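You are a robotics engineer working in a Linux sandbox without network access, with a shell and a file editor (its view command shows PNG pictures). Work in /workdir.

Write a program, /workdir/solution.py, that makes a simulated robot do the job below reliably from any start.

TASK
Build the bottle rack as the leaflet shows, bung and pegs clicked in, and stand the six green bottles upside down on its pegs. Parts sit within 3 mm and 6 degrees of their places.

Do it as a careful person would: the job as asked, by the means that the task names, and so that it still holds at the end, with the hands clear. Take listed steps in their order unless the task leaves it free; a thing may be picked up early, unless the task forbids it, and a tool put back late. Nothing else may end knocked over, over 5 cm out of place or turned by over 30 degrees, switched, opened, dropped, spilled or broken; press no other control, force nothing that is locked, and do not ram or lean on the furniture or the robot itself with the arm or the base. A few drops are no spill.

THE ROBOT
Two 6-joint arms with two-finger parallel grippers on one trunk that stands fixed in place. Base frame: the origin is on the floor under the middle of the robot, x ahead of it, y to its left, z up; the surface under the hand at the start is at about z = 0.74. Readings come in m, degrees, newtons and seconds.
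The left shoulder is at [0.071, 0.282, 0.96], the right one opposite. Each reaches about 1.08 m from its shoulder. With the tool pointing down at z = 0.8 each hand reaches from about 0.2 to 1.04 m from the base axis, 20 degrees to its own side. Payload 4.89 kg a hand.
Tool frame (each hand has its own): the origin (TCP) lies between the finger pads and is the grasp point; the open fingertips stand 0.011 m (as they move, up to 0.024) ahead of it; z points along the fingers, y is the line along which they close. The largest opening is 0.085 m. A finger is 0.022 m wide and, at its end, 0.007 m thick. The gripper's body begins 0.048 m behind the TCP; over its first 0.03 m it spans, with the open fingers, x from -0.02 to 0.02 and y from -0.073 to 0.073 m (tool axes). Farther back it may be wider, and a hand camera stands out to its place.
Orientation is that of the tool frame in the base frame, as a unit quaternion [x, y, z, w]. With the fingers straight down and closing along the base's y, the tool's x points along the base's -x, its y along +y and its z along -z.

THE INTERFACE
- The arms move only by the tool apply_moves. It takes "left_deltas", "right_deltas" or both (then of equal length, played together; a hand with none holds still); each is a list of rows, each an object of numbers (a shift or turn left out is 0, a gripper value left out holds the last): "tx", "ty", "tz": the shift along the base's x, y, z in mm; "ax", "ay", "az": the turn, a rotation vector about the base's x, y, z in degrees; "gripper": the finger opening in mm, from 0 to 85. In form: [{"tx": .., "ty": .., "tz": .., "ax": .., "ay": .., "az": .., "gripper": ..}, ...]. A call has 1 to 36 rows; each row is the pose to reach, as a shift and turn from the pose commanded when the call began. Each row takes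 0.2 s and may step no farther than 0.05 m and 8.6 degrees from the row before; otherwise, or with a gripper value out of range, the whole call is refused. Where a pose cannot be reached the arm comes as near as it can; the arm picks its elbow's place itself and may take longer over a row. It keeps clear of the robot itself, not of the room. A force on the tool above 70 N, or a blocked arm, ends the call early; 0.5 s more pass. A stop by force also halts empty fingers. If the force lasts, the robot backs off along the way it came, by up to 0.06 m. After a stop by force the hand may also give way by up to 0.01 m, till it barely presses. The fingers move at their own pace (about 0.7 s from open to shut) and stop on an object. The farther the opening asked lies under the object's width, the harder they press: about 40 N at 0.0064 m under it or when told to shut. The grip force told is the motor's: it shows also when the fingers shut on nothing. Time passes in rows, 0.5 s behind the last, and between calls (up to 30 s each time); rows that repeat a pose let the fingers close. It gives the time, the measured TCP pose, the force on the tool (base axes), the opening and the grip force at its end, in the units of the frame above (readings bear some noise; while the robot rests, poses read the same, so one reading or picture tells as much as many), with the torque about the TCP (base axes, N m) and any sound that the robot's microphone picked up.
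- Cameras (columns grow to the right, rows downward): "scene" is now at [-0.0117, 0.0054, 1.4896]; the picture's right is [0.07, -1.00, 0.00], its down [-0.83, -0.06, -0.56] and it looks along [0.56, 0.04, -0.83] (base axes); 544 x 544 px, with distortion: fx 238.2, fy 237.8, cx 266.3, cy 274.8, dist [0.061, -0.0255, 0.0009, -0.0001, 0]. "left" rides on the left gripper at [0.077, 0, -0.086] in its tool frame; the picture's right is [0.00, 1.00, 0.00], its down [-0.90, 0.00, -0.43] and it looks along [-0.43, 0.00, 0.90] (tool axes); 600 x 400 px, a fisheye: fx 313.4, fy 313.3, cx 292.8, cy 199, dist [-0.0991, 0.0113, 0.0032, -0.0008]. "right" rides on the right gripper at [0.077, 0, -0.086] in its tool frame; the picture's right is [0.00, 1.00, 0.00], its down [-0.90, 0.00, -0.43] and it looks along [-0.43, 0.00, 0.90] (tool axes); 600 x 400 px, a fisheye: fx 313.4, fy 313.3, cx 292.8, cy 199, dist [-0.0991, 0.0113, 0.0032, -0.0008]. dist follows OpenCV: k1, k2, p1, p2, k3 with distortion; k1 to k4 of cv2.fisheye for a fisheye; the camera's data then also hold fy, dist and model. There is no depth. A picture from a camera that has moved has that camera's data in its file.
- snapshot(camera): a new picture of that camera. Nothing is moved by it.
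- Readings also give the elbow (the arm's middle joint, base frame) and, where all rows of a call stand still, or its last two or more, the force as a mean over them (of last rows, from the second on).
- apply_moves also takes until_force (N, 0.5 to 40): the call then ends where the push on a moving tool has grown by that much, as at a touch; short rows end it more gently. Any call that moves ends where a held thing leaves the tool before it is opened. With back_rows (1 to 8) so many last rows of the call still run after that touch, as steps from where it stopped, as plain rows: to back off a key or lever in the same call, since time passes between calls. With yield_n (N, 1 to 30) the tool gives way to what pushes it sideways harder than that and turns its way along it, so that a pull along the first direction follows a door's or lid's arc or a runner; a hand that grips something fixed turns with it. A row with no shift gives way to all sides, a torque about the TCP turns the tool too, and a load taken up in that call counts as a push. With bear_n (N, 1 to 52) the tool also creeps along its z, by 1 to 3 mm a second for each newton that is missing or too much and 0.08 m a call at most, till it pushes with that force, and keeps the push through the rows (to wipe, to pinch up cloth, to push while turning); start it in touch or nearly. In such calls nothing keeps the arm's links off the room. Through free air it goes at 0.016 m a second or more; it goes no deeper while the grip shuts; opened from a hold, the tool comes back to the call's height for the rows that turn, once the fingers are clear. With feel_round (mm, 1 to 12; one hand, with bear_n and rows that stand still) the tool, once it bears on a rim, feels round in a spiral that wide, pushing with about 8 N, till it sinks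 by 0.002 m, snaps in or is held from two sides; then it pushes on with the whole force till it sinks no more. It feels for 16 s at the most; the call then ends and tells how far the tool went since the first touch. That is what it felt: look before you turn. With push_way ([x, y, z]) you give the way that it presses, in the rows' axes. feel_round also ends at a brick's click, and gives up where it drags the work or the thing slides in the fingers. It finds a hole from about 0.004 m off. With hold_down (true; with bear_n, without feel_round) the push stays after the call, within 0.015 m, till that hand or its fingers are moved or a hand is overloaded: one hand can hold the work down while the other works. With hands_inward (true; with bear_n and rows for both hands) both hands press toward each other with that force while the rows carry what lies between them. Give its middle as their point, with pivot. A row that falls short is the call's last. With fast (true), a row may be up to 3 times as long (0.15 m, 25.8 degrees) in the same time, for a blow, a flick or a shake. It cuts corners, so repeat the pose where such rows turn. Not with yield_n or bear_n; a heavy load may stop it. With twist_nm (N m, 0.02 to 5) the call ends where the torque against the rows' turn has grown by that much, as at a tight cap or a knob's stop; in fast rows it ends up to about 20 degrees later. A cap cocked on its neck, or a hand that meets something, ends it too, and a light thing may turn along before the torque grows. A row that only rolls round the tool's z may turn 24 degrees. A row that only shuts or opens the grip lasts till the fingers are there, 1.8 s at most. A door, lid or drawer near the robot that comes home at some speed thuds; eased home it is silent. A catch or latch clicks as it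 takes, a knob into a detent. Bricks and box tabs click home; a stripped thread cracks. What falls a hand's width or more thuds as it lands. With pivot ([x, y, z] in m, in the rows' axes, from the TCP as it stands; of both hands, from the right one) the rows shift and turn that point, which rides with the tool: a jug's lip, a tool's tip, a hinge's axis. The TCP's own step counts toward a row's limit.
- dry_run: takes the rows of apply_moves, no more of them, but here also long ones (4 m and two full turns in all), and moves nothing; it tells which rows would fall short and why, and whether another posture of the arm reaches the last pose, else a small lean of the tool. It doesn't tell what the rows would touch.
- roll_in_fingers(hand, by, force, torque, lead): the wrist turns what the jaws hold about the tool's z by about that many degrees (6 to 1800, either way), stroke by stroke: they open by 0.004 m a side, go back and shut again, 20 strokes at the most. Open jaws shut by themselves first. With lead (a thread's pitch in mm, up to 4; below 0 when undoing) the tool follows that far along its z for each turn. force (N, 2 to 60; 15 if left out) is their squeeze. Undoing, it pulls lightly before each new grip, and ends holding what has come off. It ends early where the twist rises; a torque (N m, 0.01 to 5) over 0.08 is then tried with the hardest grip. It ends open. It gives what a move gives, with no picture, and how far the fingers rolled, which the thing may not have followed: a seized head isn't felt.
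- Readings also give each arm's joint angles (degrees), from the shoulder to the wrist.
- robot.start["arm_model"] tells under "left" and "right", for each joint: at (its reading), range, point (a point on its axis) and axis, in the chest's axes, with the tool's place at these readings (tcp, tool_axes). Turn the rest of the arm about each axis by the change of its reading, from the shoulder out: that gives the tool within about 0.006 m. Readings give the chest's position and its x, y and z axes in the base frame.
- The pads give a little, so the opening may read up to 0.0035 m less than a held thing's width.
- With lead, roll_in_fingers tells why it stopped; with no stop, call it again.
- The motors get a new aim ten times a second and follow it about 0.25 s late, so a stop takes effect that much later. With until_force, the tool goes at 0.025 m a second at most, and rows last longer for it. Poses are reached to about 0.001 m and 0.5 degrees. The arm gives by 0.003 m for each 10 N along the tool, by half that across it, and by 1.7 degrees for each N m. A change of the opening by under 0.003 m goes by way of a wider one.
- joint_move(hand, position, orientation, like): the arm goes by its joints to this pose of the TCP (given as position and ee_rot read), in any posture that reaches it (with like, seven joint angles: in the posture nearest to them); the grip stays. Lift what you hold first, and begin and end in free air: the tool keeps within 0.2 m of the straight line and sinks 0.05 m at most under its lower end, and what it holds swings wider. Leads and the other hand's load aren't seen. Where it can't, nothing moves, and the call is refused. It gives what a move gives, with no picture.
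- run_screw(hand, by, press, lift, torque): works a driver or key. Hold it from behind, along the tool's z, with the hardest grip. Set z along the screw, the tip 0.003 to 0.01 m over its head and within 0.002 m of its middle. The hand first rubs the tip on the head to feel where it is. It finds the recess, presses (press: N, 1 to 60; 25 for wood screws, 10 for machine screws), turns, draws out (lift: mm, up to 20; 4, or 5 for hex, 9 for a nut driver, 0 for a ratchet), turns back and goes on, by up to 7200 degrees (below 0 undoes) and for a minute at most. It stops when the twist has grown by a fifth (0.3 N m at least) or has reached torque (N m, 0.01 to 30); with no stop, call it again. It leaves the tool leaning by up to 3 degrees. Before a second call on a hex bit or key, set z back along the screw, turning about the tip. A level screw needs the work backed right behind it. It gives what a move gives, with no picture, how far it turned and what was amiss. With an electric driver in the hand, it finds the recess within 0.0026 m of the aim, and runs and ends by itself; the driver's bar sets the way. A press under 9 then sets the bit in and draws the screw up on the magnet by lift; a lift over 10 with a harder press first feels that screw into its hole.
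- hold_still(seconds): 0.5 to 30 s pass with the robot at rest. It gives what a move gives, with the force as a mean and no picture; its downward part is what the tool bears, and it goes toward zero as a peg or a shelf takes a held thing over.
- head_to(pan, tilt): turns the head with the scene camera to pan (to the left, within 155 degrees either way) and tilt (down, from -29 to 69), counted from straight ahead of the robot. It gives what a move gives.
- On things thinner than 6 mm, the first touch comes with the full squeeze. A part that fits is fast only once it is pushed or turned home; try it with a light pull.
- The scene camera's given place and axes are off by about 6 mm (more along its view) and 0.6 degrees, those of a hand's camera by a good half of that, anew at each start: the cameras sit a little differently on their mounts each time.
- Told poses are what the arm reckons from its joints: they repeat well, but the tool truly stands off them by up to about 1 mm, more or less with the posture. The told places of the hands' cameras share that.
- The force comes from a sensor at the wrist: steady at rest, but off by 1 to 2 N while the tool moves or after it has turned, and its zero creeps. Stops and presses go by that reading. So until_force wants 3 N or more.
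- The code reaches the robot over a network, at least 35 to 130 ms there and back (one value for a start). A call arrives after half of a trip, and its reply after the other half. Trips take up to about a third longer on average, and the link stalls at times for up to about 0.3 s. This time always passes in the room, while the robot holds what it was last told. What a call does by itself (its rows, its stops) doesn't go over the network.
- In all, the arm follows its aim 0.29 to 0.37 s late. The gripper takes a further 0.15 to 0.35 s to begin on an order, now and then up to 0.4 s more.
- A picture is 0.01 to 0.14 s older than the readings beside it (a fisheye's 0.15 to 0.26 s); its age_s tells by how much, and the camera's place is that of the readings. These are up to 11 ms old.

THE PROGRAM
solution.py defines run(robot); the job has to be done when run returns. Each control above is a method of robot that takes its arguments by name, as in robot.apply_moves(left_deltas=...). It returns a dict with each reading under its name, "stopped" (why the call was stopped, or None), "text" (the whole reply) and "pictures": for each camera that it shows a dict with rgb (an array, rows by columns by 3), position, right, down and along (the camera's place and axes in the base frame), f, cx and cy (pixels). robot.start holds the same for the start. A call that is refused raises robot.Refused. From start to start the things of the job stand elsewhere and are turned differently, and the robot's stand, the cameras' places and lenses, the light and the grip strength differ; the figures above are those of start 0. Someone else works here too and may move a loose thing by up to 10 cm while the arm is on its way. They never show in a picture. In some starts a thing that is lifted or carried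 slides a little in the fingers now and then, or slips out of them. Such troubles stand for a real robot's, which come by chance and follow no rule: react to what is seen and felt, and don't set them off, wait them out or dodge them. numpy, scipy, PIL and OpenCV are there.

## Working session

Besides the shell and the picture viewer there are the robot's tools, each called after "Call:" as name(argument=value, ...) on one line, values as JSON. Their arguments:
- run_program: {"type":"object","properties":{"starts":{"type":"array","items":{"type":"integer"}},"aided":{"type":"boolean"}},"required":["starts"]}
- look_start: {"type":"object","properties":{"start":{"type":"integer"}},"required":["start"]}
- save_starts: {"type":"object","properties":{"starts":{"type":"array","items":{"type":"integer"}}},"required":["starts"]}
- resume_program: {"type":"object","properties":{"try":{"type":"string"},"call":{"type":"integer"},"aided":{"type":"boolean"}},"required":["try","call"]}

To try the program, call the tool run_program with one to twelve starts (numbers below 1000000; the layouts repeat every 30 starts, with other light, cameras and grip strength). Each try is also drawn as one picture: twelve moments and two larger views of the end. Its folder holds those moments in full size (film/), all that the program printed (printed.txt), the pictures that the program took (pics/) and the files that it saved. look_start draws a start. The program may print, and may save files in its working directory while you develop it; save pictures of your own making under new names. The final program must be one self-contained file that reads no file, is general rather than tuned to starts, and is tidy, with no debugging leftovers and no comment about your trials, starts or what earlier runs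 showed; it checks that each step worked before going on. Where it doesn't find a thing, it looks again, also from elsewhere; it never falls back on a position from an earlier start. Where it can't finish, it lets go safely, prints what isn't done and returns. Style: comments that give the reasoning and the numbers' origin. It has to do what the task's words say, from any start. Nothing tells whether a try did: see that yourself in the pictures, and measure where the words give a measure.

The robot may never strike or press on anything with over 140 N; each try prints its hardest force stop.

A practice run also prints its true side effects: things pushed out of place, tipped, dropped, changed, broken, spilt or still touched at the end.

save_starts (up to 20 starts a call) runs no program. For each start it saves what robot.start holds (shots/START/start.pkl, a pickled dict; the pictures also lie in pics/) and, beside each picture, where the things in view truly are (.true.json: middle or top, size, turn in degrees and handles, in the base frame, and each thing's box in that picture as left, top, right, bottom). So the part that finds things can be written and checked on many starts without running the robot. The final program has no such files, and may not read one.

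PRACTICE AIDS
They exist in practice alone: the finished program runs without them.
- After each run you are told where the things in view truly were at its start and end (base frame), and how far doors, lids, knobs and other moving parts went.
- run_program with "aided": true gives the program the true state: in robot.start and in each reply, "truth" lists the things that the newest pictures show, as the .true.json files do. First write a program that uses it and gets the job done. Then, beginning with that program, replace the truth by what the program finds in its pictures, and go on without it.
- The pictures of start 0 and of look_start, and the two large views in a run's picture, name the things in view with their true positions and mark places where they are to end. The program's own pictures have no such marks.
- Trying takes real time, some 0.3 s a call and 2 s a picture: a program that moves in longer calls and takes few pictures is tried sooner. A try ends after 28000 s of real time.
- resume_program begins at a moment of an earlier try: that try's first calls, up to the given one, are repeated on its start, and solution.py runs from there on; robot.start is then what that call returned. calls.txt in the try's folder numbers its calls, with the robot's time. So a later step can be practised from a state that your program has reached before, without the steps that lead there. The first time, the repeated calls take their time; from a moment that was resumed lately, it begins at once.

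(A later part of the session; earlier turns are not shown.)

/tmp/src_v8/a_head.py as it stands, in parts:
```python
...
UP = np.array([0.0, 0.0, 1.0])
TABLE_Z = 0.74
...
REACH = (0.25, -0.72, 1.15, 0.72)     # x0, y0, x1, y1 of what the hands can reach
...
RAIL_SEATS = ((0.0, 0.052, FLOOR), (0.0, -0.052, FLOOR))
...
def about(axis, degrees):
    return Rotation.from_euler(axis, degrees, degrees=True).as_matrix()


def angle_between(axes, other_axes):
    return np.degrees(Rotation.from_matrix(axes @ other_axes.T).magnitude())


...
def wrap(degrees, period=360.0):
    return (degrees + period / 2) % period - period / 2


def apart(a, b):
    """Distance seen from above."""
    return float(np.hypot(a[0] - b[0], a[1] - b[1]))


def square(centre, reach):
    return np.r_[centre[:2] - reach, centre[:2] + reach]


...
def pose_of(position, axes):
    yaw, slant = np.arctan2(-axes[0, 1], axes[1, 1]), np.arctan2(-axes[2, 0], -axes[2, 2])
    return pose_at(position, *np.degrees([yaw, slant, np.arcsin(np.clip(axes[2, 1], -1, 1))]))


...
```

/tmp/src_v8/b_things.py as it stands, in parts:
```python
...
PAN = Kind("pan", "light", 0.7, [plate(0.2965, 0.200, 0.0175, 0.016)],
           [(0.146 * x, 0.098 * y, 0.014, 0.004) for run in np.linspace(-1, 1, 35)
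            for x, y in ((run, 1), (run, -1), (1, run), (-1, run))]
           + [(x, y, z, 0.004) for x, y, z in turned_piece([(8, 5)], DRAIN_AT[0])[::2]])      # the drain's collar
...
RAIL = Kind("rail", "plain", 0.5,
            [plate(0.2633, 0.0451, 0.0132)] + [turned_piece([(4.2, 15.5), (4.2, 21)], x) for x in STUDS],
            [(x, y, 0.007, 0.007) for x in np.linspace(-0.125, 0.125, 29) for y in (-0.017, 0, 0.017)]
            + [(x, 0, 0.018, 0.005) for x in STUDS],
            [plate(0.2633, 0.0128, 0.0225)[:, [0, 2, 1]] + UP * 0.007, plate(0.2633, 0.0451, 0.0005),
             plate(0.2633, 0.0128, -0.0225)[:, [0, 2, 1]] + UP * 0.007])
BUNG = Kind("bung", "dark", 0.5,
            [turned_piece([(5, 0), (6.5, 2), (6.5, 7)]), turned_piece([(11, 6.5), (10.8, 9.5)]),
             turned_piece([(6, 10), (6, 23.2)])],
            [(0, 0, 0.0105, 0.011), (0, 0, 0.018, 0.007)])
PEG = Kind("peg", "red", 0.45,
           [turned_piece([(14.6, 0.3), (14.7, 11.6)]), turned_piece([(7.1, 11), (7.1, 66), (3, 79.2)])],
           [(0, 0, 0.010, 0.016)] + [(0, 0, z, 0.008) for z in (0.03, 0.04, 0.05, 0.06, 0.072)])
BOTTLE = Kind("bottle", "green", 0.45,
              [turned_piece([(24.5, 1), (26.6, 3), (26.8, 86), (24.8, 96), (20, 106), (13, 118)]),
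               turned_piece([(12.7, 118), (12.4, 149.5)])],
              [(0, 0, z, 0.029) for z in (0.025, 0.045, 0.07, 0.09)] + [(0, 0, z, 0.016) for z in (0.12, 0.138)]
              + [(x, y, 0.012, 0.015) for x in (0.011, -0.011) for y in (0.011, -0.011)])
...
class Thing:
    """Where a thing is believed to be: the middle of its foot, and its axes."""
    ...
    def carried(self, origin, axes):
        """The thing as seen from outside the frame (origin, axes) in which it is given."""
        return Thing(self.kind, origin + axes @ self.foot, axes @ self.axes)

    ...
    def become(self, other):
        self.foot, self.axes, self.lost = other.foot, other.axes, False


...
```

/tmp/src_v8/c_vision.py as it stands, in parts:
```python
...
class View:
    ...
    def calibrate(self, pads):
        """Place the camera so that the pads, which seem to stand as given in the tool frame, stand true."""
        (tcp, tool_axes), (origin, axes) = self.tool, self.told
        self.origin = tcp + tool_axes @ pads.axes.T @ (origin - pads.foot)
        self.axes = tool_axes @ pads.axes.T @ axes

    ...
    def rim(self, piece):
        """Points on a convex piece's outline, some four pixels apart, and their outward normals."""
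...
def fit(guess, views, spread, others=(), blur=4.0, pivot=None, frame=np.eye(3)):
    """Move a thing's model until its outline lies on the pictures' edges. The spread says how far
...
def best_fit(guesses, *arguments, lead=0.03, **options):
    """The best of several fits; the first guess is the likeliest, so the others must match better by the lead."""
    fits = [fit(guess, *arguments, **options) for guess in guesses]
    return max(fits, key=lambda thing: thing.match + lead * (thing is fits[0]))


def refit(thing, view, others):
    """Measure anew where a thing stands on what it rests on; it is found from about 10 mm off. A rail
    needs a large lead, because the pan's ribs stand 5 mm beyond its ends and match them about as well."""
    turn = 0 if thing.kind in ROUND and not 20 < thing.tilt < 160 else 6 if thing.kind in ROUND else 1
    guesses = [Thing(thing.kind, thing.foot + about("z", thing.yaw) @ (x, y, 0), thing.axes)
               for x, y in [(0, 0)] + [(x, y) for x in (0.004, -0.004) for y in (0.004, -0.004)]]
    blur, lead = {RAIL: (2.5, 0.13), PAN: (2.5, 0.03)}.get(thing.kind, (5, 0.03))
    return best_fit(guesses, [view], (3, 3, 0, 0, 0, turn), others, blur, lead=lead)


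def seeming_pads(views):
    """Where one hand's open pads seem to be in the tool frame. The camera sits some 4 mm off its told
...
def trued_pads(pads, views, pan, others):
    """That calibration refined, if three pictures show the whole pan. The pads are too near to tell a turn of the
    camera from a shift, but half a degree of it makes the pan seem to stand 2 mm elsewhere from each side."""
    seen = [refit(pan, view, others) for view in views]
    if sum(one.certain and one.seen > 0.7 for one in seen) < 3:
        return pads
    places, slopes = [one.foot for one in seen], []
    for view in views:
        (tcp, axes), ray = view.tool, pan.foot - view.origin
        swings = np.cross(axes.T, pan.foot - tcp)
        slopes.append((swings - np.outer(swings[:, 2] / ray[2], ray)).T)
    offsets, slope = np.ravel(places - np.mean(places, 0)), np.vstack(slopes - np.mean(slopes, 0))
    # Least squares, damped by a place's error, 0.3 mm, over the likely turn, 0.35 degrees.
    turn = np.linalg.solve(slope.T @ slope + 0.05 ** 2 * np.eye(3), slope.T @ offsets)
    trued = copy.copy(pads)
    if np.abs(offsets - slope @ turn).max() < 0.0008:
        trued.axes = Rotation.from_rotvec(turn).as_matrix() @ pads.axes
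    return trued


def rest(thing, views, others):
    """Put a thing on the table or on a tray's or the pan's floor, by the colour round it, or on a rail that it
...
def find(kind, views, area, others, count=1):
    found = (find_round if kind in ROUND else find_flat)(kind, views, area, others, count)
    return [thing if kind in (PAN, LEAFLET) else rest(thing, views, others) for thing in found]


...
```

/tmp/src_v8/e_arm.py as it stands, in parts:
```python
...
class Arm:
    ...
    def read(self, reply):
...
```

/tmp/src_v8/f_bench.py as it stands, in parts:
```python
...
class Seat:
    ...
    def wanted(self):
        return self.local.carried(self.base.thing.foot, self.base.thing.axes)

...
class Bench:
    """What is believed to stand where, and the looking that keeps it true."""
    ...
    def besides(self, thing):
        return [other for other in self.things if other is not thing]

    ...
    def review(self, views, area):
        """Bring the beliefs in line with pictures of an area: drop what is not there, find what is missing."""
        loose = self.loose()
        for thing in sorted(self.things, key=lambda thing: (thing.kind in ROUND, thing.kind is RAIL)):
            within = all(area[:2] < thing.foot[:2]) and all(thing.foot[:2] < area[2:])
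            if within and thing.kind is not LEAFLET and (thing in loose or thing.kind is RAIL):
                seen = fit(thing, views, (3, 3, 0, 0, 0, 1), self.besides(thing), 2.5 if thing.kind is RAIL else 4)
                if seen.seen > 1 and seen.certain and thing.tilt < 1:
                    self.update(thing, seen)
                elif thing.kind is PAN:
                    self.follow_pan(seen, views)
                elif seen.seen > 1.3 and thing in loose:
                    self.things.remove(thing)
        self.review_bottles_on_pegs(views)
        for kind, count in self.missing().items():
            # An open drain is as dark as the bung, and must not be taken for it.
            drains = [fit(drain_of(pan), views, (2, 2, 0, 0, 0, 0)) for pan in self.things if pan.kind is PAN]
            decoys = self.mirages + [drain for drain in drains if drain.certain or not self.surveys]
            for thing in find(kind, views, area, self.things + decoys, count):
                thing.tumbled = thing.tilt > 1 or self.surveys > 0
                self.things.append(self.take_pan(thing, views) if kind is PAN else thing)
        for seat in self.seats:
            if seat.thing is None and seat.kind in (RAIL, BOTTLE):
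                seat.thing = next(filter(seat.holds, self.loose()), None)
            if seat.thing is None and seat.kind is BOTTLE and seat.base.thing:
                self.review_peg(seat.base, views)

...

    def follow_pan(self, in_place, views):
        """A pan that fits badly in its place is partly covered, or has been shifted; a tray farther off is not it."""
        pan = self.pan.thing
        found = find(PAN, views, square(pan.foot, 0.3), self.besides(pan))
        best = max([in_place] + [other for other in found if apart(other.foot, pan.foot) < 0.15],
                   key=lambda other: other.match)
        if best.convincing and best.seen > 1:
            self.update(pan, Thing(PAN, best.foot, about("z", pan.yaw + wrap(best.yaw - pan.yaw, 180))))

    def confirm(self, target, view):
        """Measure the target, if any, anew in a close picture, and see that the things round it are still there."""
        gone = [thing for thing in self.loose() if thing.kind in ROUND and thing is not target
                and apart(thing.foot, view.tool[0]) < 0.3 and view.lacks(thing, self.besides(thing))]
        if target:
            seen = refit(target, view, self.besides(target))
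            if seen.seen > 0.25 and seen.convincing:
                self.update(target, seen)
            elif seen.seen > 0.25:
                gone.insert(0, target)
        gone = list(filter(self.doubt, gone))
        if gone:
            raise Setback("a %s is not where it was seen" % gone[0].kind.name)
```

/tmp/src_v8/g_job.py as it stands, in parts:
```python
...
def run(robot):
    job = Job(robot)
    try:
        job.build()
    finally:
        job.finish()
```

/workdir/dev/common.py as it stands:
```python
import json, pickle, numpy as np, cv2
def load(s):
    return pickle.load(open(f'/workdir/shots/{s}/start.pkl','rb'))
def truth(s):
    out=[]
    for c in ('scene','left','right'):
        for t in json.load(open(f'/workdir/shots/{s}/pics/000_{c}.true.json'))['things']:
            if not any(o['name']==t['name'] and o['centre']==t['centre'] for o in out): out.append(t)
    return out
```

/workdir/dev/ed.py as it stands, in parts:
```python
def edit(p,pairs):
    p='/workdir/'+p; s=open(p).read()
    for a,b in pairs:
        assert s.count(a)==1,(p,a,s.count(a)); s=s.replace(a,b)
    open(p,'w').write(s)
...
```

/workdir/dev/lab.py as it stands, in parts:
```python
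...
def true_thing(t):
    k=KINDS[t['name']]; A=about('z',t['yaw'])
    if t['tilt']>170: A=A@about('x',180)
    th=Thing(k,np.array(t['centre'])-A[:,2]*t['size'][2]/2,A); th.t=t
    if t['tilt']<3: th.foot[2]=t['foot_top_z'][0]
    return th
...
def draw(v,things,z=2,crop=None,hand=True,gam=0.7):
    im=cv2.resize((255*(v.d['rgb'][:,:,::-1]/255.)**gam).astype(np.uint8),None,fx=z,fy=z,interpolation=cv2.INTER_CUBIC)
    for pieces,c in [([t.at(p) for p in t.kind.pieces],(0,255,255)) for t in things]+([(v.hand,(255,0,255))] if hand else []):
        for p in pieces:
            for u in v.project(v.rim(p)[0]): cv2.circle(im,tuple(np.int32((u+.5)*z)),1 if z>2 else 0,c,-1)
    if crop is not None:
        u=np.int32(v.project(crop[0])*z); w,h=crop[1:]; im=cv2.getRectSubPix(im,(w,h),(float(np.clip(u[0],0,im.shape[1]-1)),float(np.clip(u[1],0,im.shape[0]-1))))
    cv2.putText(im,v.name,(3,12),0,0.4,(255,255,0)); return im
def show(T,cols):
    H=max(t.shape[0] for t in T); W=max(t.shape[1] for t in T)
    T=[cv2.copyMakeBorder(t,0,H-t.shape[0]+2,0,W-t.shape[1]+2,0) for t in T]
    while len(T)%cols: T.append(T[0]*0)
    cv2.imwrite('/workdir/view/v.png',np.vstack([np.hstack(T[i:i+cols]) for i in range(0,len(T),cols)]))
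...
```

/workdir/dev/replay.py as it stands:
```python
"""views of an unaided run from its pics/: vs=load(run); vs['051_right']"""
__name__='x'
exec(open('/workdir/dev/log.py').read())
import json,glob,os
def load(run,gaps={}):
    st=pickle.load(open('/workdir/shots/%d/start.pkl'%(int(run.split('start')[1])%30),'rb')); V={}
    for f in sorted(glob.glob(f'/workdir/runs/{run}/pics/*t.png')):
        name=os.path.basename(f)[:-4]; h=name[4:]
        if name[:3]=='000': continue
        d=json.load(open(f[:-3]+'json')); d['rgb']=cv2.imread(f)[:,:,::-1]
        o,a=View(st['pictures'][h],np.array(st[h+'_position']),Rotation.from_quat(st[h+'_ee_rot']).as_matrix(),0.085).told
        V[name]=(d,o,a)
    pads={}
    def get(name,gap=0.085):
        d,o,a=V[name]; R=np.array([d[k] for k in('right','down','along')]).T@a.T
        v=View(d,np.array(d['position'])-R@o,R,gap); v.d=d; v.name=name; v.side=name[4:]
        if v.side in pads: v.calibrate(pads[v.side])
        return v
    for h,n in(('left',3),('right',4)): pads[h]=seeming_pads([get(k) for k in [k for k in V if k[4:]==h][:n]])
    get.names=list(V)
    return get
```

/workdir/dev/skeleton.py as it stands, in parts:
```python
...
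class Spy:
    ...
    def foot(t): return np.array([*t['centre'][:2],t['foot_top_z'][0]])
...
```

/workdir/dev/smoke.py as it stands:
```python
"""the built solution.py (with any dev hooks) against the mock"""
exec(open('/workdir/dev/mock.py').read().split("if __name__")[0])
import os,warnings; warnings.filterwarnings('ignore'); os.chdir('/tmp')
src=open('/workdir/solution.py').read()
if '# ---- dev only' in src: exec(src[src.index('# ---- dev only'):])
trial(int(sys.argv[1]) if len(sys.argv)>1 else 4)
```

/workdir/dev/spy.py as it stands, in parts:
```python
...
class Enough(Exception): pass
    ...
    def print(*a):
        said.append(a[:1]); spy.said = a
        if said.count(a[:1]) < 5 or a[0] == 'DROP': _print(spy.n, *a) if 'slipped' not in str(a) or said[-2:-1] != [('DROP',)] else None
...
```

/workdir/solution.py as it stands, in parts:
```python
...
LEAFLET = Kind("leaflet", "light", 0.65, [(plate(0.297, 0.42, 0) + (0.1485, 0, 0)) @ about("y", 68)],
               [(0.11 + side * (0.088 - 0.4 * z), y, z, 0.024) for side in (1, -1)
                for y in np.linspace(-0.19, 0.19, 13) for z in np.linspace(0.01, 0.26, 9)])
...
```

View /workdir/view/v.png

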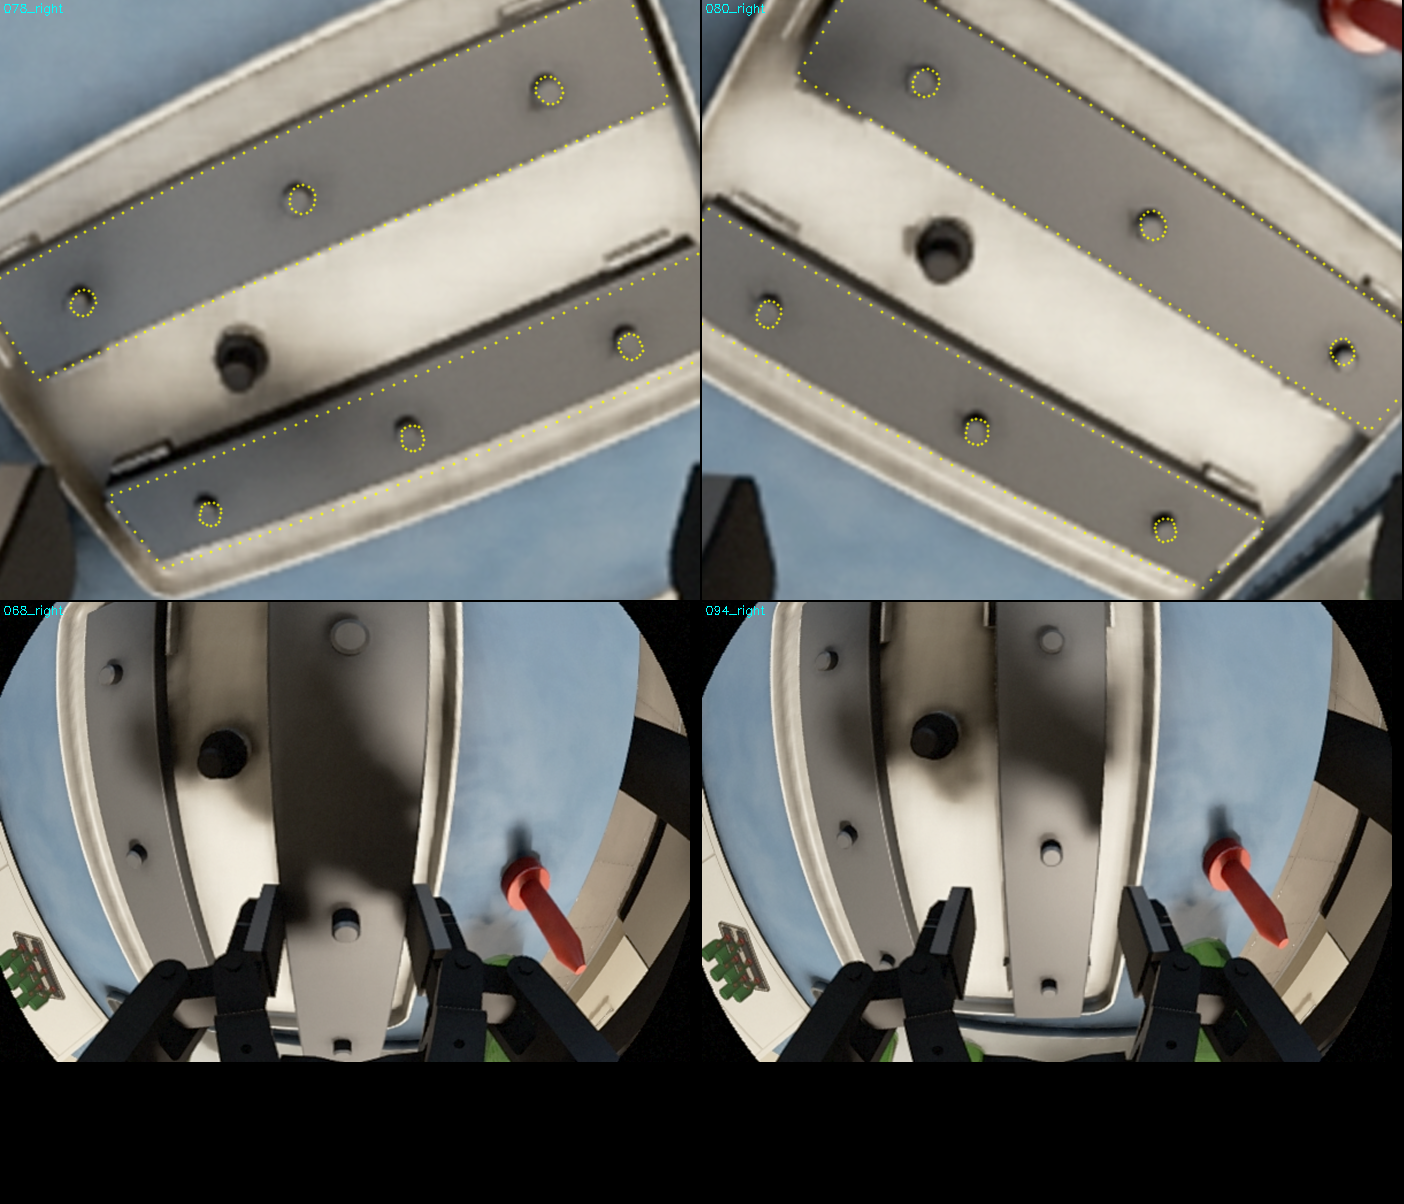

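```bash
cd /workdir && cat > dev/panhover.py <<'EOF'
"""how far does the picture with a rail in the hand move the pan?"""
import sys
exec(open('/workdir/dev/replay.py').read())
np.set_printoptions(precision=1,suppress=True,linewidth=200)
import common
def one(run):
    g=load(run); T=[true_thing(t) for t in common.truth(int(run.split('start')[1])%30) if t['name'] in KINDS]
    pan=[t for t in T if t.kind is PAN][0]; pan.foot[2]=0.74; others=[t for t in T if t.kind in(PEG,BOTTLE)]
    names=g.names[7:24]; V=[g(n) for n in names]; o=[]
    def far(v):
        ray=v.axes[:,2]; hit=v.origin+ray*(TABLE_Z-v.origin[2])/ray[2]
        return apart(hit,pan.foot)<0.02 and np.linalg.norm(hit-v.origin)>0.33
    pads=seeming_pads([g(n) for n in g.names[3:7]])
    sv=[g(n) for n in g.names[:7]]; prev=fit(pan,sv,(3,3,0,0,0,1),others,2.5)
    for i in range(1,len(V)-2):
        if all(map(far,V[i:i+3])) and V[i-1].tool[0][2]<0.83:
            vs=V[i:i+3]; h=g(names[i-1],0.045); h.calibrate(pads)
            for v in vs: v.calibrate(pads)
            rs=[Thing(RAIL,s).carried(pan.foot,pan.axes) for s in RAIL_SEATS]
            tcp,A=h.tool; fr=about('z',pose_of(tcp,A)[3])
            held=Thing(RAIL,tcp-UP*0.028,fr); hs=best_fit([Thing(RAIL,held.foot+fr@(x,0,0),fr) for x in(0,.002,-.002)],[h],(2,0.3,2,0,0.7,0.1),others,blur=6,pivot=tcp,frame=fr)
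            r=refit(prev,h,others+[hs])
            pads=trued_pads(pads,vs,pan,others+rs)
            for v in vs: v.calibrate(pads)
            m=fit(pan,vs,(3,3,0,0,0,1),others+rs,2.5)
            R=min(find(RAIL,vs,square(m.foot,0.16),others+[m],2),key=lambda t:apart(t.foot,tcp),default=None)
            o.append('%s %s before-after %s hover-after %s seen %.2f m %.2f held %s rail-seat %s'%(run,names[i-1],((prev.foot-m.foot)@fr)[:2]*1000,((r.foot-m.foot)@fr)[:2]*1000,r.seen,r.match,((hs.foot-held.foot)@fr)*1000,R and ((R.foot-min([Thing(RAIL,s).carried(m.foot,m.axes) for s in RAIL_SEATS],key=lambda t:apart(t.foot,tcp)).foot)@fr)[:2]*1000)); prev=m
    return '\n'.join(o)
for r in sys.argv[1:]: print(one(r),flush=True)
EOF
ls -d runs/04[12]_* | sed 's/runs.//' | OMP_NUM_THREADS=1 timeout 560 xargs -P 2 -n 12 python dev/panhover.py 2>&1 | sort | cut -c10-200
```

```text
154 045_right before-after [ 0.4 -0.1] hover-after [0.7 0.4] seen 0.35 m 1.00 held [-0.4  0.  -1.2] rail-seat [ 0.3 -0.3]
154 069_right before-after [-0.  -0.1] hover-after [0.5 0.1] seen 0.37 m 1.00 held [-0.8  0.  -1.7] rail-seat [-0.1 -0.4]
155 043_right before-after [-0.7  0.5] hover-after [-0.5  0.2] seen 0.36 m 1.00 held [-1.1  0.  -0.7] rail-seat [-1.1 -0. ]
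155 067_right before-after [ 0.2 -0.2] hover-after [0.9 0.2] seen 0.39 m 0.99 held [-0.2 -0.1 -1.2] rail-seat [-0.6  0.5]
156 044_right before-after [-2.7  0.2] hover-after [ 0.6 -0.2] seen 0.37 m 1.00 held [ 0.4 -0.1 -1.4] rail-seat [ 0.2 -0.2]
156 070_right before-after [0.  0.2] hover-after [ 0.1 -0. ] seen 0.35 m 1.00 held [-0.2  0.   0.2] rail-seat [-0.1  0.1]
157 044_right before-after [-0.3  1.7] hover-after [-2.3 -0.1] seen 0.37 m 0.98 held [ 0.2  0.1 -1.8] rail-seat [-1.5  0.4]
157 068_right before-after [-0.2  0.3] hover-after [0. 1.] seen 0.51 m 1.00 held [ 0.   0.2 -1.7] rail-seat [-0.1  0.4]
158 045_right before-after [-3.5  0.7] hover-after [-0.7  1.5] seen 0.38 m 1.00 held [-1.3 -0.1 -0.9] rail-seat [0.3 0.5]
158 068_right before-after [-0.1  0. ] hover-after [0.7 0.8] seen 0.39 m 1.00 held [-0.4 -0.  -1.5] rail-seat [-1.  -0.1]
159 043_right before-after [-0.2  1.7] hover-after [-1.6 -1.1] seen 0.35 m 1.00 held [-0.2  0.1 -0.5] rail-seat [-0.8  0.1]
159 066_right before-after [-0.1 -0.1] hover-after [ 1.3 -1.2] seen 0.38 m 1.00 held [ 0.4  0.1 -1.2] rail-seat [-1.5 -0.3]
160 045_right before-after [-0.6 -0.7] hover-after [-0.2  0.4] seen 0.33 m 1.00 held [-2.4 -0.1 -0.9] rail-seat [ 0.1 -0.1]
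160 069_right before-after [-0.1 -0. ] hover-after [0.3 0.1] seen 0.36 m 1.00 held [ 0.9 -0.4 -0.1] rail-seat [ 0.5 -0.4]
161 044_right before-after [-4.2  0.7] hover-after [-4.1  1.3] seen 0.34 m 1.00 held [ 0.2  0.2 -1.8] rail-seat [-1.1  0.2]
161 068_right before-after [-0.1  0. ] hover-after [-0.   1.1] seen 0.36 m 1.00 held [-0.6 -0.1  0.3] rail-seat [-0.9  0.1]
162 044_right before-after [-0.   3.4] hover-after [-2.8 -0.1] seen 0.39 m 0.99 held [ 1.5 -0.1 -1.8] rail-seat [ 0.6 -1.2]
162 076_right before-after [-0. -0.] hover-after [0.2 0.8] seen 0.52 m 1.00 held [-3.6 -0.1  1.1] rail-seat [0.9 0.7]
163 045_right before-after [-1.1  0.9] hover-after [-0.7 -0.1] seen 0.34 m 1.00 held [1.6 0.2 1.4] rail-seat [ 0.2 -1.1]
163 070_right before-after [0.1 0.1] hover-after [0.7 0.3] seen 0.36 m 0.99 held [-4.1 -0.2 -0.8] rail-seat [-0.7 -0. ]
164 044_right before-after [2.  3.3] hover-after [-0.5  1.5] seen 0.36 m 1.00 held [ 0.5 -0.1  0. ] rail-seat [-0.4  0.1]
164 067_right before-after [-0.3  0.2] hover-after [0.2 0.8] seen 0.39 m 0.98 held [-1.7  0.2 -1.1] rail-seat [0.3 0.2]
165 044_right before-after [-2.1  1.6] hover-after [-0.9  0.2] seen 0.35 m 1.00 held [ 0.2 -0.1 -0.1] rail-seat [0.2 0.7]
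165 077_right before-after [ 0.2 -0.2] hover-after [-0.5  0.4] seen 0.38 m 1.00 held [-1.1 -0.1  0.6] rail-seat [1.7 0.3]
166 044_right before-after [-2.6  1.5] hover-after [-1.5 -1.4] seen 0.38 m 0.99 held [-2.1  0.1 -0.8] rail-seat [ 0.2 -1.2]
166 068_right before-after [0.1 0.3] hover-after [ 0.5 -0.4] seen 0.38 m 1.00 held [-0.2  0.3 -1.6] rail-seat [-0.5 -0.7]
167 044_right before-after [-2.3  1.5] hover-after [-0.9 -1.8] seen 0.36 m 0.99 held [-0.3 -0.  -0.5] rail-seat [-0.2 -0.9]
167 068_right before-after [0.1 0.2] hover-after [ 2.2 -0.7] seen 0.40 m 0.99 held [-0.1  0.1 -1.2] rail-seat [6.2 0.3]
168 044_right before-after [-1.5 -1.1] hover-after [ 1.1 -0.3] seen 0.36 m 1.00 held [ 1.1  0.1 -1.5] rail-seat [0.1 0.2]
168 076_right before-after [-0.   0.2] hover-after [0.8 0.2] seen 0.36 m 0.99 held [-0.   0.2 -2.1] rail-seat [-0.2  0.2]
169 045_right before-after [ 0.3 -0.8] hover-after [ 1.4 -1.2] seen 0.43 m 1.00 held [ 0.2 -0.   0. ] rail-seat [-0.6  0.1]
169 068_right before-after [-0.5 -0.6] hover-after [ 1.  -1.4] seen 0.36 m 1.00 held [-2.1  0.1 -1.6] rail-seat [0.1 0.4]
170 044_right before-after [-1.  0.] hover-after [0.6 0. ] seen 0.38 m 1.00 held [-0.1  0.1 -1.5] rail-seat [ 0.1 -0.2]
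170 068_right before-after [ 0. -0.] hover-after [ 1.1 -0.1] seen 0.35 m 1.00 held [0.3 0.1 0.1] rail-seat [0.1 0.3]
172 044_right before-after [-4.5 -0. ] hover-after [-1.  -2.5] seen 0.35 m 0.99 held [-0.8  0.1  1.7] rail-seat [ 0.1 -1.3]
172 069_right before-after [ 0.1 -0.3] hover-after [ 1.5 -1. ] seen 0.34 m 1.00 held [0.7 0.1 1. ] rail-seat [-0.9 -0. ]
174 044_right before-after [-2.9  0.2] hover-after [ 0.7 -1.5] seen 0.35 m 1.00 held [ 0.3  0.1 -0.1] rail-seat [ 0.3 -1.4]
174 067_right before-after [ 0.1 -0.1] hover-after [ 1.2 -0.7] seen 0.36 m 1.00 held [-0.2  0.4  0. ] rail-seat [ 4.2 -0.6]
175 044_right before-after [-1.5  3.2] hover-after [-2.5 -2.3] seen 0.39 m 0.99 held [ 0.2  0.  -1.2] rail-seat [ 0.4 -1.2]
175 068_right before-after [-0.1 -0.1] hover-after [ 0.9 -1.7] seen 0.39 m 1.00 held [ 0.5 -0.1 -1.5] rail-seat [ 0.4 -0.8]
176 044_right before-after [-0.6  1.8] hover-after [-1.  -1.3] seen 0.35 m 0.99 held [-1.   0.4 -1.2] rail-seat [ 0.2 -0.4]
176 068_right before-after [-0.3  0.4] hover-after [0.7 0. ] seen 0.40 m 1.00 held [ 0.1  0.4 -1.5] rail-seat [-0.5 -0.5]
177 045_right before-after [0.4 1.5] hover-after [0.  0.8] seen 0.36 m 1.00 held [-1.1 -0.1 -0.7] rail-seat [-0.2 -1.1]
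177 069_right before-after [-0.2 -0.1] hover-after [-1.   0.7] seen 0.36 m 1.00 held [-1.  -0.  -0.3] rail-seat [ 0.1 -0.6]
```

```bash
cd /workdir && cat dev/ed.py && python - <<'EOF'
import sys; sys.path.insert(0,'dev')
from ed import *
edit('src/c_vision.py',[
('''def refit(thing, view, others):
    """Measure anew where a thing stands on what it rests on; it is found from about 10 mm off. A rail
    needs a large lead, because the pan's ribs stand 5 mm beyond its ends and match them about as well."""''',
'''def refit(thing, views, others):
    """Measure anew where a thing stands on what it rests on; it is found from about 10 mm off. A rail
    needs a large lead, because the pan's ribs stand 5 mm beyond its ends and match them about as well.
    The pan needs a small blur, or the shaded foot of its wall, 6 mm from the rim, draws the outline away."""'''),
('best_fit(guesses, [view], (3, 3, 0, 0, 0, turn), others, blur, lead=lead)','best_fit(guesses, views, (3, 3, 0, 0, 0, turn), others, blur, lead=lead)'),
('[refit(pan, view, others) for view in views]','[refit(pan, [view], others) for view in views]'),
('''    return [thing if kind in (PAN, LEAFLET) else rest(thing, views, others) for thing in found]''',
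'''    return [thing if kind is LEAFLET else (refit if kind is PAN else rest)(thing, views, others) for thing in found]'''),
])
edit('src/f_bench.py',[
('''            if within and thing.kind is not LEAFLET and (thing in loose or thing.kind is RAIL):
''','''            if within and thing.kind is PAN:
                self.follow_pan(views)
            elif within and thing.kind is not LEAFLET and (thing in loose or thing.kind is RAIL):
'''),
('''                elif thing.kind is PAN:
                    self.follow_pan(seen, views)
''',''),
('''    def follow_pan(self, in_place, views):
        """A pan that fits badly in its place is partly covered, or has been shifted; a tray farther off is not it."""
        pan = self.pan.thing
        found = find(PAN, views, square(pan.foot, 0.3), self.besides(pan))
        best = max([in_place] + [other for other in found if apart(other.foot, pan.foot) < 0.15],
                   key=lambda other: other.match)
''','''    def follow_pan(self, views):
        """A pan that fits badly in its place is partly covered, or has been shifted; a tray farther off is not it."""
        pan = self.pan.thing
        best = refit(pan, views, self.besides(pan))
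        if not (best.certain and best.seen > 1):
            found = find(PAN, views, square(pan.foot, 0.3), self.besides(pan))
            best = max([best] + [other for other in found if apart(other.foot, pan.foot) < 0.15],
                       key=lambda other: other.match)
'''),
('refit(target, view, self.besides(target))','refit(target, [view], self.besides(target))'),
])
EOF
grep -n "refit(" src/*.py dev/*.py | cut -c1-170; ls -d runs/02[7-9]* runs/03[0-4]*; for r in runs/02[7-9]* runs/03[0-4]*; do echo "== $r"; diff $r/solution.py runs/026_start124/solution.py | grep '^<' | tail -22 | cut -c3-190 | grep -v '^\s*$' | tail -14; done 2>&1 | head -150
```

```text
def edit(p,pairs):
    p='/workdir/'+p; s=open(p).read()
    for a,b in pairs:
        assert s.count(a)==1,(p,a,s.count(a)); s=s.replace(a,b)
    open(p,'w').write(s)
def between(p,a,b,new):
    p='/workdir/'+p; s=open(p).read(); assert s.count(a)==1,(a,s.count(a)); i=s.index(a); j=s.index(b,i)
    open(p,'w').write(s[:i]+new+s[j:])
src/c_vision.py:201:def refit(thing, views, others):
src/c_vision.py:226:    seen = [refit(pan, [view], others) for view in views]
src/f_bench.py:251:        best = refit(pan, views, self.besides(pan))
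src/f_bench.py:264:            seen = refit(target, [view], self.besides(target))
dev/panhover.py:22:            r=refit(prev,h,others+[hs])
dev/reg.py:48:            f=refit(g,v,O); Y=about('z',pose_of(*v.tool)[3]); loc=(np.r_[v.tool[0][:2],t.foot[2]]-t.foot)@t.axes
dev/t_hover.py:13:            f=refit(pert(t),v,[o for o in v.truth if o is not t]); e=err(f,[t]); Y=about('z',pose_of(*v.tool)[3]); e[:3]=Y.T@e[:3]; E.append(e)
dev/t_hover.py:24:            fp=refit(pert(pan,0.002),v,[o for o in O if o is not pan]+[f]); e=err(fp,[pan]); e[:3]=Y.T@e[:3]; P.append(e)
dev/t_hover.py:28:            ft=refit(pert(t,0.0015),v,[o for o in O if o is not t]+[f])
runs/027_start124
runs/028_start124
runs/029_start124
runs/030_start124
runs/031_start124
runs/032_start124
runs/033_start124
runs/034_start124
== runs/027_start124
    shot('a2')
    home = right.pose.copy()
    for k in range(3):
        P = []; cur = home
        for d in (20, -20, 0):
            nxt = home + (0, 0, 0, d, 0, 0); P += right.line(cur, nxt); cur = nxt
        right.play(P, settle=4); say('twist'); shot('b%d' % k)
    for k in range(3):
        P = []; cur = home
        foot = home[:3] - UP * 0.058; lever = axes_of(home).T @ (home[:3] - foot)
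        for a in list(range(0, 361, 45)) + [None]:
            T = np.eye(3) if a is None else Rotation.from_rotvec(about('z', a) @ (10 + 7 * k, 0, 0), degrees=True).as_matrix()
            nxt = pose_of(foot + T @ axes_of(home) @ lever, T @ axes_of(home)); P += right.line(cur, nxt); cur = nxt
        right.play(P, settle=4); say('rock'); shot('c%d' % k)
== runs/028_start124
    setup(robot)
    right.fingers(0); say('grip')
    spot = np.array([0.42, -0.19, 0.744])
    p = pose_at(spot, -90, 35); p = shifted(p, -axes_of(p)[:, 2] * 0.024 + UP * 0.02)
    print(left.posture(p)[:2], clearance(left.spheres(p, 0), right.spheres(right.pose, 0.015)))
    left.move(pose_at((0.5, 0.1, 1.11), -60, 20), gap=0)
    left.move(shifted(p, UP * 0.12 + (0, 0.05, 0))); left.move(p); say('over', 'left')
    left.lower(shifted(p, -UP * 0.025), 5); say('down', 'left')
    left.play([left.pose], settle=8, bear_n=45, push_way=[0, 0, -1], hold_down=True); say('press', 'left')
    shot('a0')
    for k in range(8):
        right.lift(0.004, settle=2); say('up'); print(rb.last['left_wrist_force'])
        if k % 2: shot('b%d' % k)
    shot('s', 'scene')
== runs/029_start124
        cv2.imwrite(tag + '.png', rb.snapshot(camera=cam)['pictures'][cam]['rgb'][:, :, ::-1])
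np.set_printoptions(suppress=True)
def run(robot):
    setup(robot)
    right.fingers(0); say('grip')
    home = right.pose.copy()
    way = about('z', 0) @ (1, 0, 0)
    pivot = np.array([0.370, -0.254, 0.744]) + way * 0.015
    lever = home[:3] - pivot
    for k, a in enumerate((6, 12, 18, 24, 30, 36, 42)):
        T = Rotation.from_rotvec(np.cross(UP, way) * a, degrees=True).as_matrix()
        right.move(pose_of(pivot + T @ lever, T @ axes_of(home)), settle=2); say('lever %d' % a)
        if k in (1,3,4,5,6): shot('b%d' % k)
    right.lift(0.02, settle=3); say('up'); shot('c')
== runs/030_start124
    print('   ', tag, t['centre'], 'tilt', t['tilt'], 'yaw', t['yaw'], t['foot_top_z'])
def run(robot):
    setup(robot)
    right.lift(0.012)
    right.fingers(0); say('grip')
    hold()
    home = right.pose.copy()
    way = about('z', 180) @ (1, 0, 0)
    pivot = np.array([0.372, -0.254, 0.746])
    lever = home[:3] - pivot
    for k, a in enumerate((4, 8, 12, 16, 20, 25, 30)):
        T = Rotation.from_rotvec(np.cross(UP, way) * a, degrees=True).as_matrix()
        right.move(np.r_[pivot + T @ lever, home[3:]], settle=2); say('lever %d' % a)
        true('b%d' % k)
== runs/031_start124
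    hold((0.40, -0.195))
    true('a')
    right.lift(0.009, settle=2); say('up')
    home = right.pose.copy()
    pivot = np.array([0.372, -0.254, 0.757])
    lever = home[:3] - pivot
    for k, (axis, amp) in enumerate([(about('z', -30) @ (1, 0, 0), 12), (about('z', -30) @ (0, 1, 0), 8), (UP, 20), (about('z', -30) @ (1, 0, 0), 20)]):
        P = []; cur = right.pose
        for a in (amp, -amp) * 4 + (0,):
            T = Rotation.from_rotvec(axis * a, degrees=True).as_matrix()
            nxt = pose_of(pivot + T @ lever, T @ axes_of(home)); P += right.line(cur, nxt); cur = nxt
        try: right.play(P, settle=2)
        except Exception as e: print(e)
        say('rock'); true('b%d' % k)
== runs/032_start124
    setup(robot)
    right.lift(0.02)
    right.move(np.r_[right.pose[:3], -10, 25, 0])
    right.fingers(0); say('grip')
    p = pose_at((0.735, -0.254, 0.767), 0, 0)
    left.move(pose_at((0.55, 0.0, 1.13), -30, 0), gap=0)
    left.move(pose_at((0.66, -0.254, 1.10), -30, 0))
    left.move(shifted(p, UP * 0.05)); left.move(p); say('left', 'left')
    for k in range(30):
        right.move(shifted(right.pose, (0.004 if k > 2 else 0.008, 0, 0)), settle=2)
        f = np.linalg.norm(rb.last['right_wrist_force'])
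        if f > 8: say('push'); true('b%d' % k)
        if f > 52: break
    shot('s', 'scene')
== runs/033_start124
    setup(robot)
    right.lift(0.02)
    right.move(np.r_[right.pose[:3], -10, 25, 0])
    right.fingers(0); say('grip')
    p = pose_at((0.728, -0.245, 0.768), -80, 25)
    left.move(pose_at((0.55, 0.05, 1.05), -30, 15), gap=0)
    left.move(pose_at((0.66, -0.2, 0.88), -40, 25))
    left.move(shifted(p, UP * 0.05)); left.move(p); say('left', 'left')
    for k in range(30):
        right.move(shifted(right.pose, (0.004 if k > 2 else 0.008, 0, 0)), settle=2)
        f = np.linalg.norm(rb.last['right_wrist_force'])
        if f > 8: say('push'); true('b%d' % k)
        if f > 52: break
    shot('s', 'scene')
== runs/034_start124
    right.lift(0.07)
    right.move(pose_at((0.3705, -0.2545, 0.87), -90, 0))
    right.move(pose_at((0.3685, -0.2545, 0.822), -90, 0))
    right.fingers(0); say('grip')
    p = pose_at((0.675, -0.24, 0.79), -90, 25)
    left.move(pose_at((0.55, 0.05, 1.05), -30, 15), gap=0)
    left.move(pose_at((0.66, -0.2, 0.88), -60, 25))
    left.move(p); left.lower(shifted(p, -UP * 0.03), 5); left.lift(-0.005); say('left', 'left')
    for k in range(30):
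        right.move(shifted(right.pose, (-0.003, 0, 0)), settle=2)
        f = np.linalg.norm(rb.last['right_wrist_force'])
        if f > 20: say('push'); true('b%d' % k)
        if f > 52: break
    shot('s', 'scene')
```

```bash
cd /workdir && sed -i 's/refit(prev,h,/refit(prev,[h],/' dev/panhover.py && sed -i 's/refit(g,v,O)/refit(g,[v],O)/' dev/reg.py && grep -n "refit" dev/mock*.py dev/mk* dev/smoke.py 2>/dev/null | head; cat > /tmp/r168b.py <<'EOF'
exec(open('/workdir/dev/replay.py').read())
np.set_printoptions(precision=1,suppress=True,linewidth=200)
g=load('042_start168')
sv=[g(n) for n in g.names[:7]]
b=Bench(()); b.review(sv,REACH); b.surveys=1
seat=b.steps['the first rail'][0]; r=max((t for t in b.things if t.kind is RAIL),key=lambda t:t.foot[1]); r.become(seat.wanted())
bs=b.steps['the bung'][0]; bs.thing=[t for t in b.things if t.kind is BUNG][0]; bs.thing.become(bs.wanted())
vs=[g(n+'_right') for n in ('052','054','057')]
bad=fit(b.pan.thing,vs,(3,3,0,0,0,1),b.besides(b.pan.thing),4)
t0=time.process_time(); b.review(vs,square(b.pan.thing.foot,0.3)); print('seated',seat.thing is not None,b.pan.thing.foot*1000,time.process_time()-t0)
show([draw(v,[bad],2.6,(bad.foot,720,720),hand=False,gam=1.5) for v in vs[::2]],2)
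EOF
OMP_NUM_THREADS=1 python /tmp/r168b.py
```

```text
seated True [535.3  43.8 740. ] 0.5303421409999984
```

View /workdir/view/v.png

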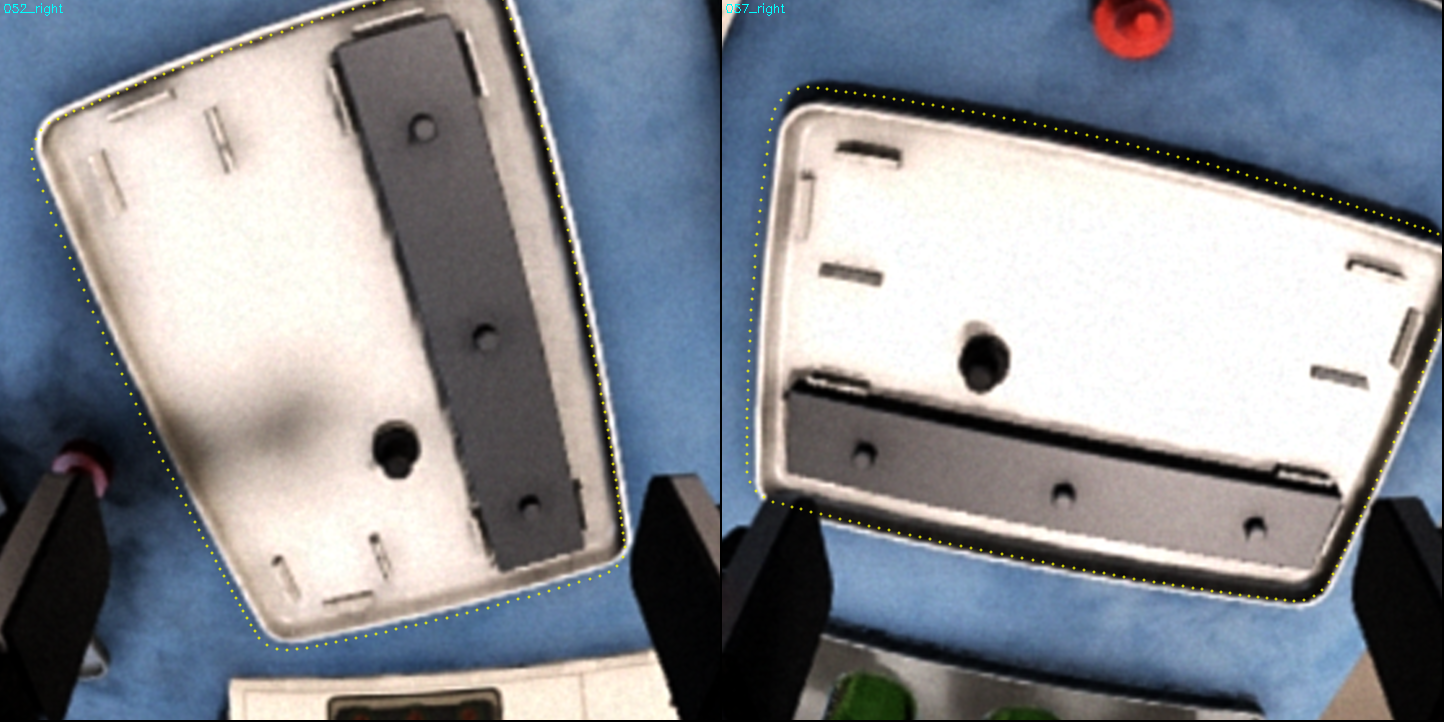

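```bash
cd /workdir && python - <<'EOF'
import sys; sys.path.insert(0,'dev')
from ed import *
edit('src/c_vision.py',[('The pan needs a small blur, or the shaded foot of its wall, 6 mm from the rim, draws the outline away.','The pan needs a small blur, or the shadows on its inner walls draw the outline away from its rim.')])
EOF
cat > dev/panshift.py <<'EOF'
"""follow_pan from displaced beliefs"""
import sys
exec(open('/workdir/dev/replay.py').read())
import common
def one(run):
    g=load(run); T=[true_thing(t) for t in common.truth(int(run.split('start')[1])%30) if t['name'] in KINDS]
    pan=[t for t in T if t.kind is PAN][0]; pan.foot[2]=0.74; others=[t for t in T if t.kind in(PEG,BOTTLE)]
    V=[g(n) for n in g.names[7:26]]
    def far(v):
        ray=v.axes[:,2]; hit=v.origin+ray*(TABLE_Z-v.origin[2])/ray[2]
        return apart(hit,pan.foot)<0.02 and np.linalg.norm(hit-v.origin)>0.33
    vs=next((V[i:i+3] for i in range(len(V)-2) if all(map(far,V[i:i+3]))),None)
    if not vs: return run+' none'
    others+=[Thing(RAIL,RAIL_SEATS[0]).carried(pan.foot,pan.axes)]
    ref=refit(pan,vs,others); rng=np.random.default_rng(1); o=[]
    for d,turn in((0.003,0.5),(0.006,1),(0.006,-1),(0.010,2),(0.03,6),(0.09,-15)):
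        b=Bench(()); b.pan.thing=Thing(PAN,ref.foot+about('z',rng.uniform(0,360))@(d,0,0),about('z',ref.yaw+turn)); b.things=others+[b.pan.thing]
        b.follow_pan(vs); o.append('%.1f/%.1f'%(apart(b.pan.thing.foot,ref.foot)*1000,wrap(b.pan.thing.yaw-ref.yaw)))
    return run+' m %.2f  '%ref.match+'  '.join(o)
for r in sys.argv[1:]: print(one(r),flush=True)
EOF
ls -d runs/04[12]_* | sed 's/runs.//' | OMP_NUM_THREADS=1 timeout 560 xargs -P 2 -n 12 python dev/panshift.py 2>&1 | sort | cut -c10-200
```

```text
154 m 1.00  0.0/0.0  0.0/0.0  0.0/-0.0  0.0/0.0  0.0/0.0  0.0/0.0
155 m 1.00  0.0/0.0  0.0/0.0  0.0/-0.0  0.0/0.0  0.0/-0.0  0.0/-0.0
156 m 1.00  0.0/0.0  0.0/0.0  0.0/-0.0  0.0/0.0  0.0/-0.0  0.0/-0.0
157 m 0.96  0.0/0.0  0.0/0.0  0.1/-0.0  0.0/0.0  0.0/0.0  0.0/0.0
158 m 0.96  0.0/0.0  0.0/0.0  0.0/-0.0  0.0/0.0  0.0/0.0  0.0/0.0
159 m 1.00  0.0/0.0  0.0/0.0  0.0/-0.0  0.0/0.0  0.0/0.0  0.0/0.0
160 m 1.00  0.0/0.0  0.0/0.0  0.0/-0.0  0.0/0.0  0.0/0.0  0.0/0.0
161 m 0.79  1.7/-0.2  1.7/-0.2  0.2/-0.1  1.9/-0.1  1.7/-0.2  1.7/-0.2
162 m 0.74  0.0/-0.0  3.9/-0.1  0.0/-0.0  3.9/-0.1  0.0/-0.0  0.0/-0.0
163 m 0.99  0.0/0.0  0.0/0.0  0.0/-0.0  0.0/0.0  0.0/-0.0  0.0/-0.0
164 m 0.89  0.0/0.0  0.1/0.0  0.1/-0.0  0.0/0.0  0.0/0.0  0.0/0.0
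165 m 0.93  0.0/0.0  0.0/0.0  0.0/-0.0  0.0/0.0  0.0/0.0  0.0/0.0
166 m 0.85  0.0/-0.0  0.2/-0.0  0.1/-0.1  0.1/0.0  0.0/-0.0  0.0/-0.0
167 m 0.88  0.0/0.0  0.0/0.0  0.0/-0.0  0.0/0.0  0.0/0.0  0.0/0.0
168 m 1.00  0.0/0.0  0.0/0.0  0.0/-0.0  0.0/0.0  0.0/-0.0  0.0/-0.0
169 m 0.95  0.0/0.0  0.0/0.0  0.0/-0.0  0.0/0.0  0.0/0.0  0.0/0.0
170 m 1.00  0.0/0.0  0.0/0.0  0.0/-0.0  0.0/0.0  0.0/0.0  0.0/0.0
171 m 0.87  0.0/0.0  0.0/0.0  0.1/-0.0  0.1/0.0  0.0/0.0  0.0/-0.0
172 m 0.63  3.0/0.5  6.0/1.0  6.0/-1.0  10.0/2.0  30.0/6.0  90.0/-15.0
173 none
174 m 0.96  0.0/0.0  0.0/0.0  0.0/-0.0  0.0/0.0  0.0/0.0  0.0/0.0
175 m 0.79  0.0/0.0  0.0/0.0  0.0/0.0  0.8/0.0  0.0/0.0  0.0/0.0
176 m 0.93  0.0/0.0  0.0/0.0  0.0/-0.0  0.1/0.0  0.0/0.0  0.0/0.0
177 m 1.00  0.0/0.0  0.0/0.0  0.0/-0.0  0.0/0.0  0.0/-0.0  0.0/-0.0
```

```bash
cd /workdir && python - <<'EOF'
s=open('dev/panshift.py').read()
s=s.replace("    ref=refit(pan,vs,others);","    p0=seeming_pads([g(n) for n in g.names[3:7]]); p1=trued_pads(p0,vs,pan,others); [v.calibrate(p1) for v in vs]; run+=' trued %.2f'%angle_between(p0.axes,p1.axes)\n    ref=refit(pan,vs,others);")
open('dev/panshift.py','w').write(s)
EOF
echo 041_start161 041_start162 042_start172 042_start175 042_start166 042_start167 042_start171 041_start164 | OMP_NUM_THREADS=1 timeout 560 xargs -P 2 -n 4 python dev/panshift.py 2>&1 | sort | cut -c10-200
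```

```text
161 trued 0.67 m 1.00  0.0/0.0  0.0/0.0  0.0/-0.0  0.0/0.0  0.0/-0.0  0.0/-0.0
162 trued 0.61 m 1.00  0.0/0.0  0.0/0.0  0.0/-0.0  0.0/0.0  0.0/-0.0  0.0/-0.0
164 trued 0.68 m 1.00  0.0/0.0  0.0/0.0  0.0/-0.0  0.0/0.0  0.0/0.0  0.0/0.0
166 trued 0.63 m 1.00  0.0/0.0  0.0/0.0  0.0/-0.0  0.0/0.0  0.0/-0.0  0.0/-0.0
167 trued 0.55 m 1.00  0.0/0.0  0.0/0.0  0.0/-0.0  0.0/0.0  0.0/0.0  0.0/0.0
171 trued 0.60 m 1.00  0.0/0.0  0.0/0.0  0.0/-0.0  0.0/0.0  0.0/0.0  0.0/0.0
172 trued 0.91 m 1.00  0.0/-0.0  0.0/-0.0  0.0/-0.0  0.0/0.0  0.0/-0.0  0.0/-0.0
175 trued 0.57 m 1.00  0.0/0.0  0.0/0.0  0.0/-0.0  0.0/0.0  0.0/0.0  0.0/0.0
```

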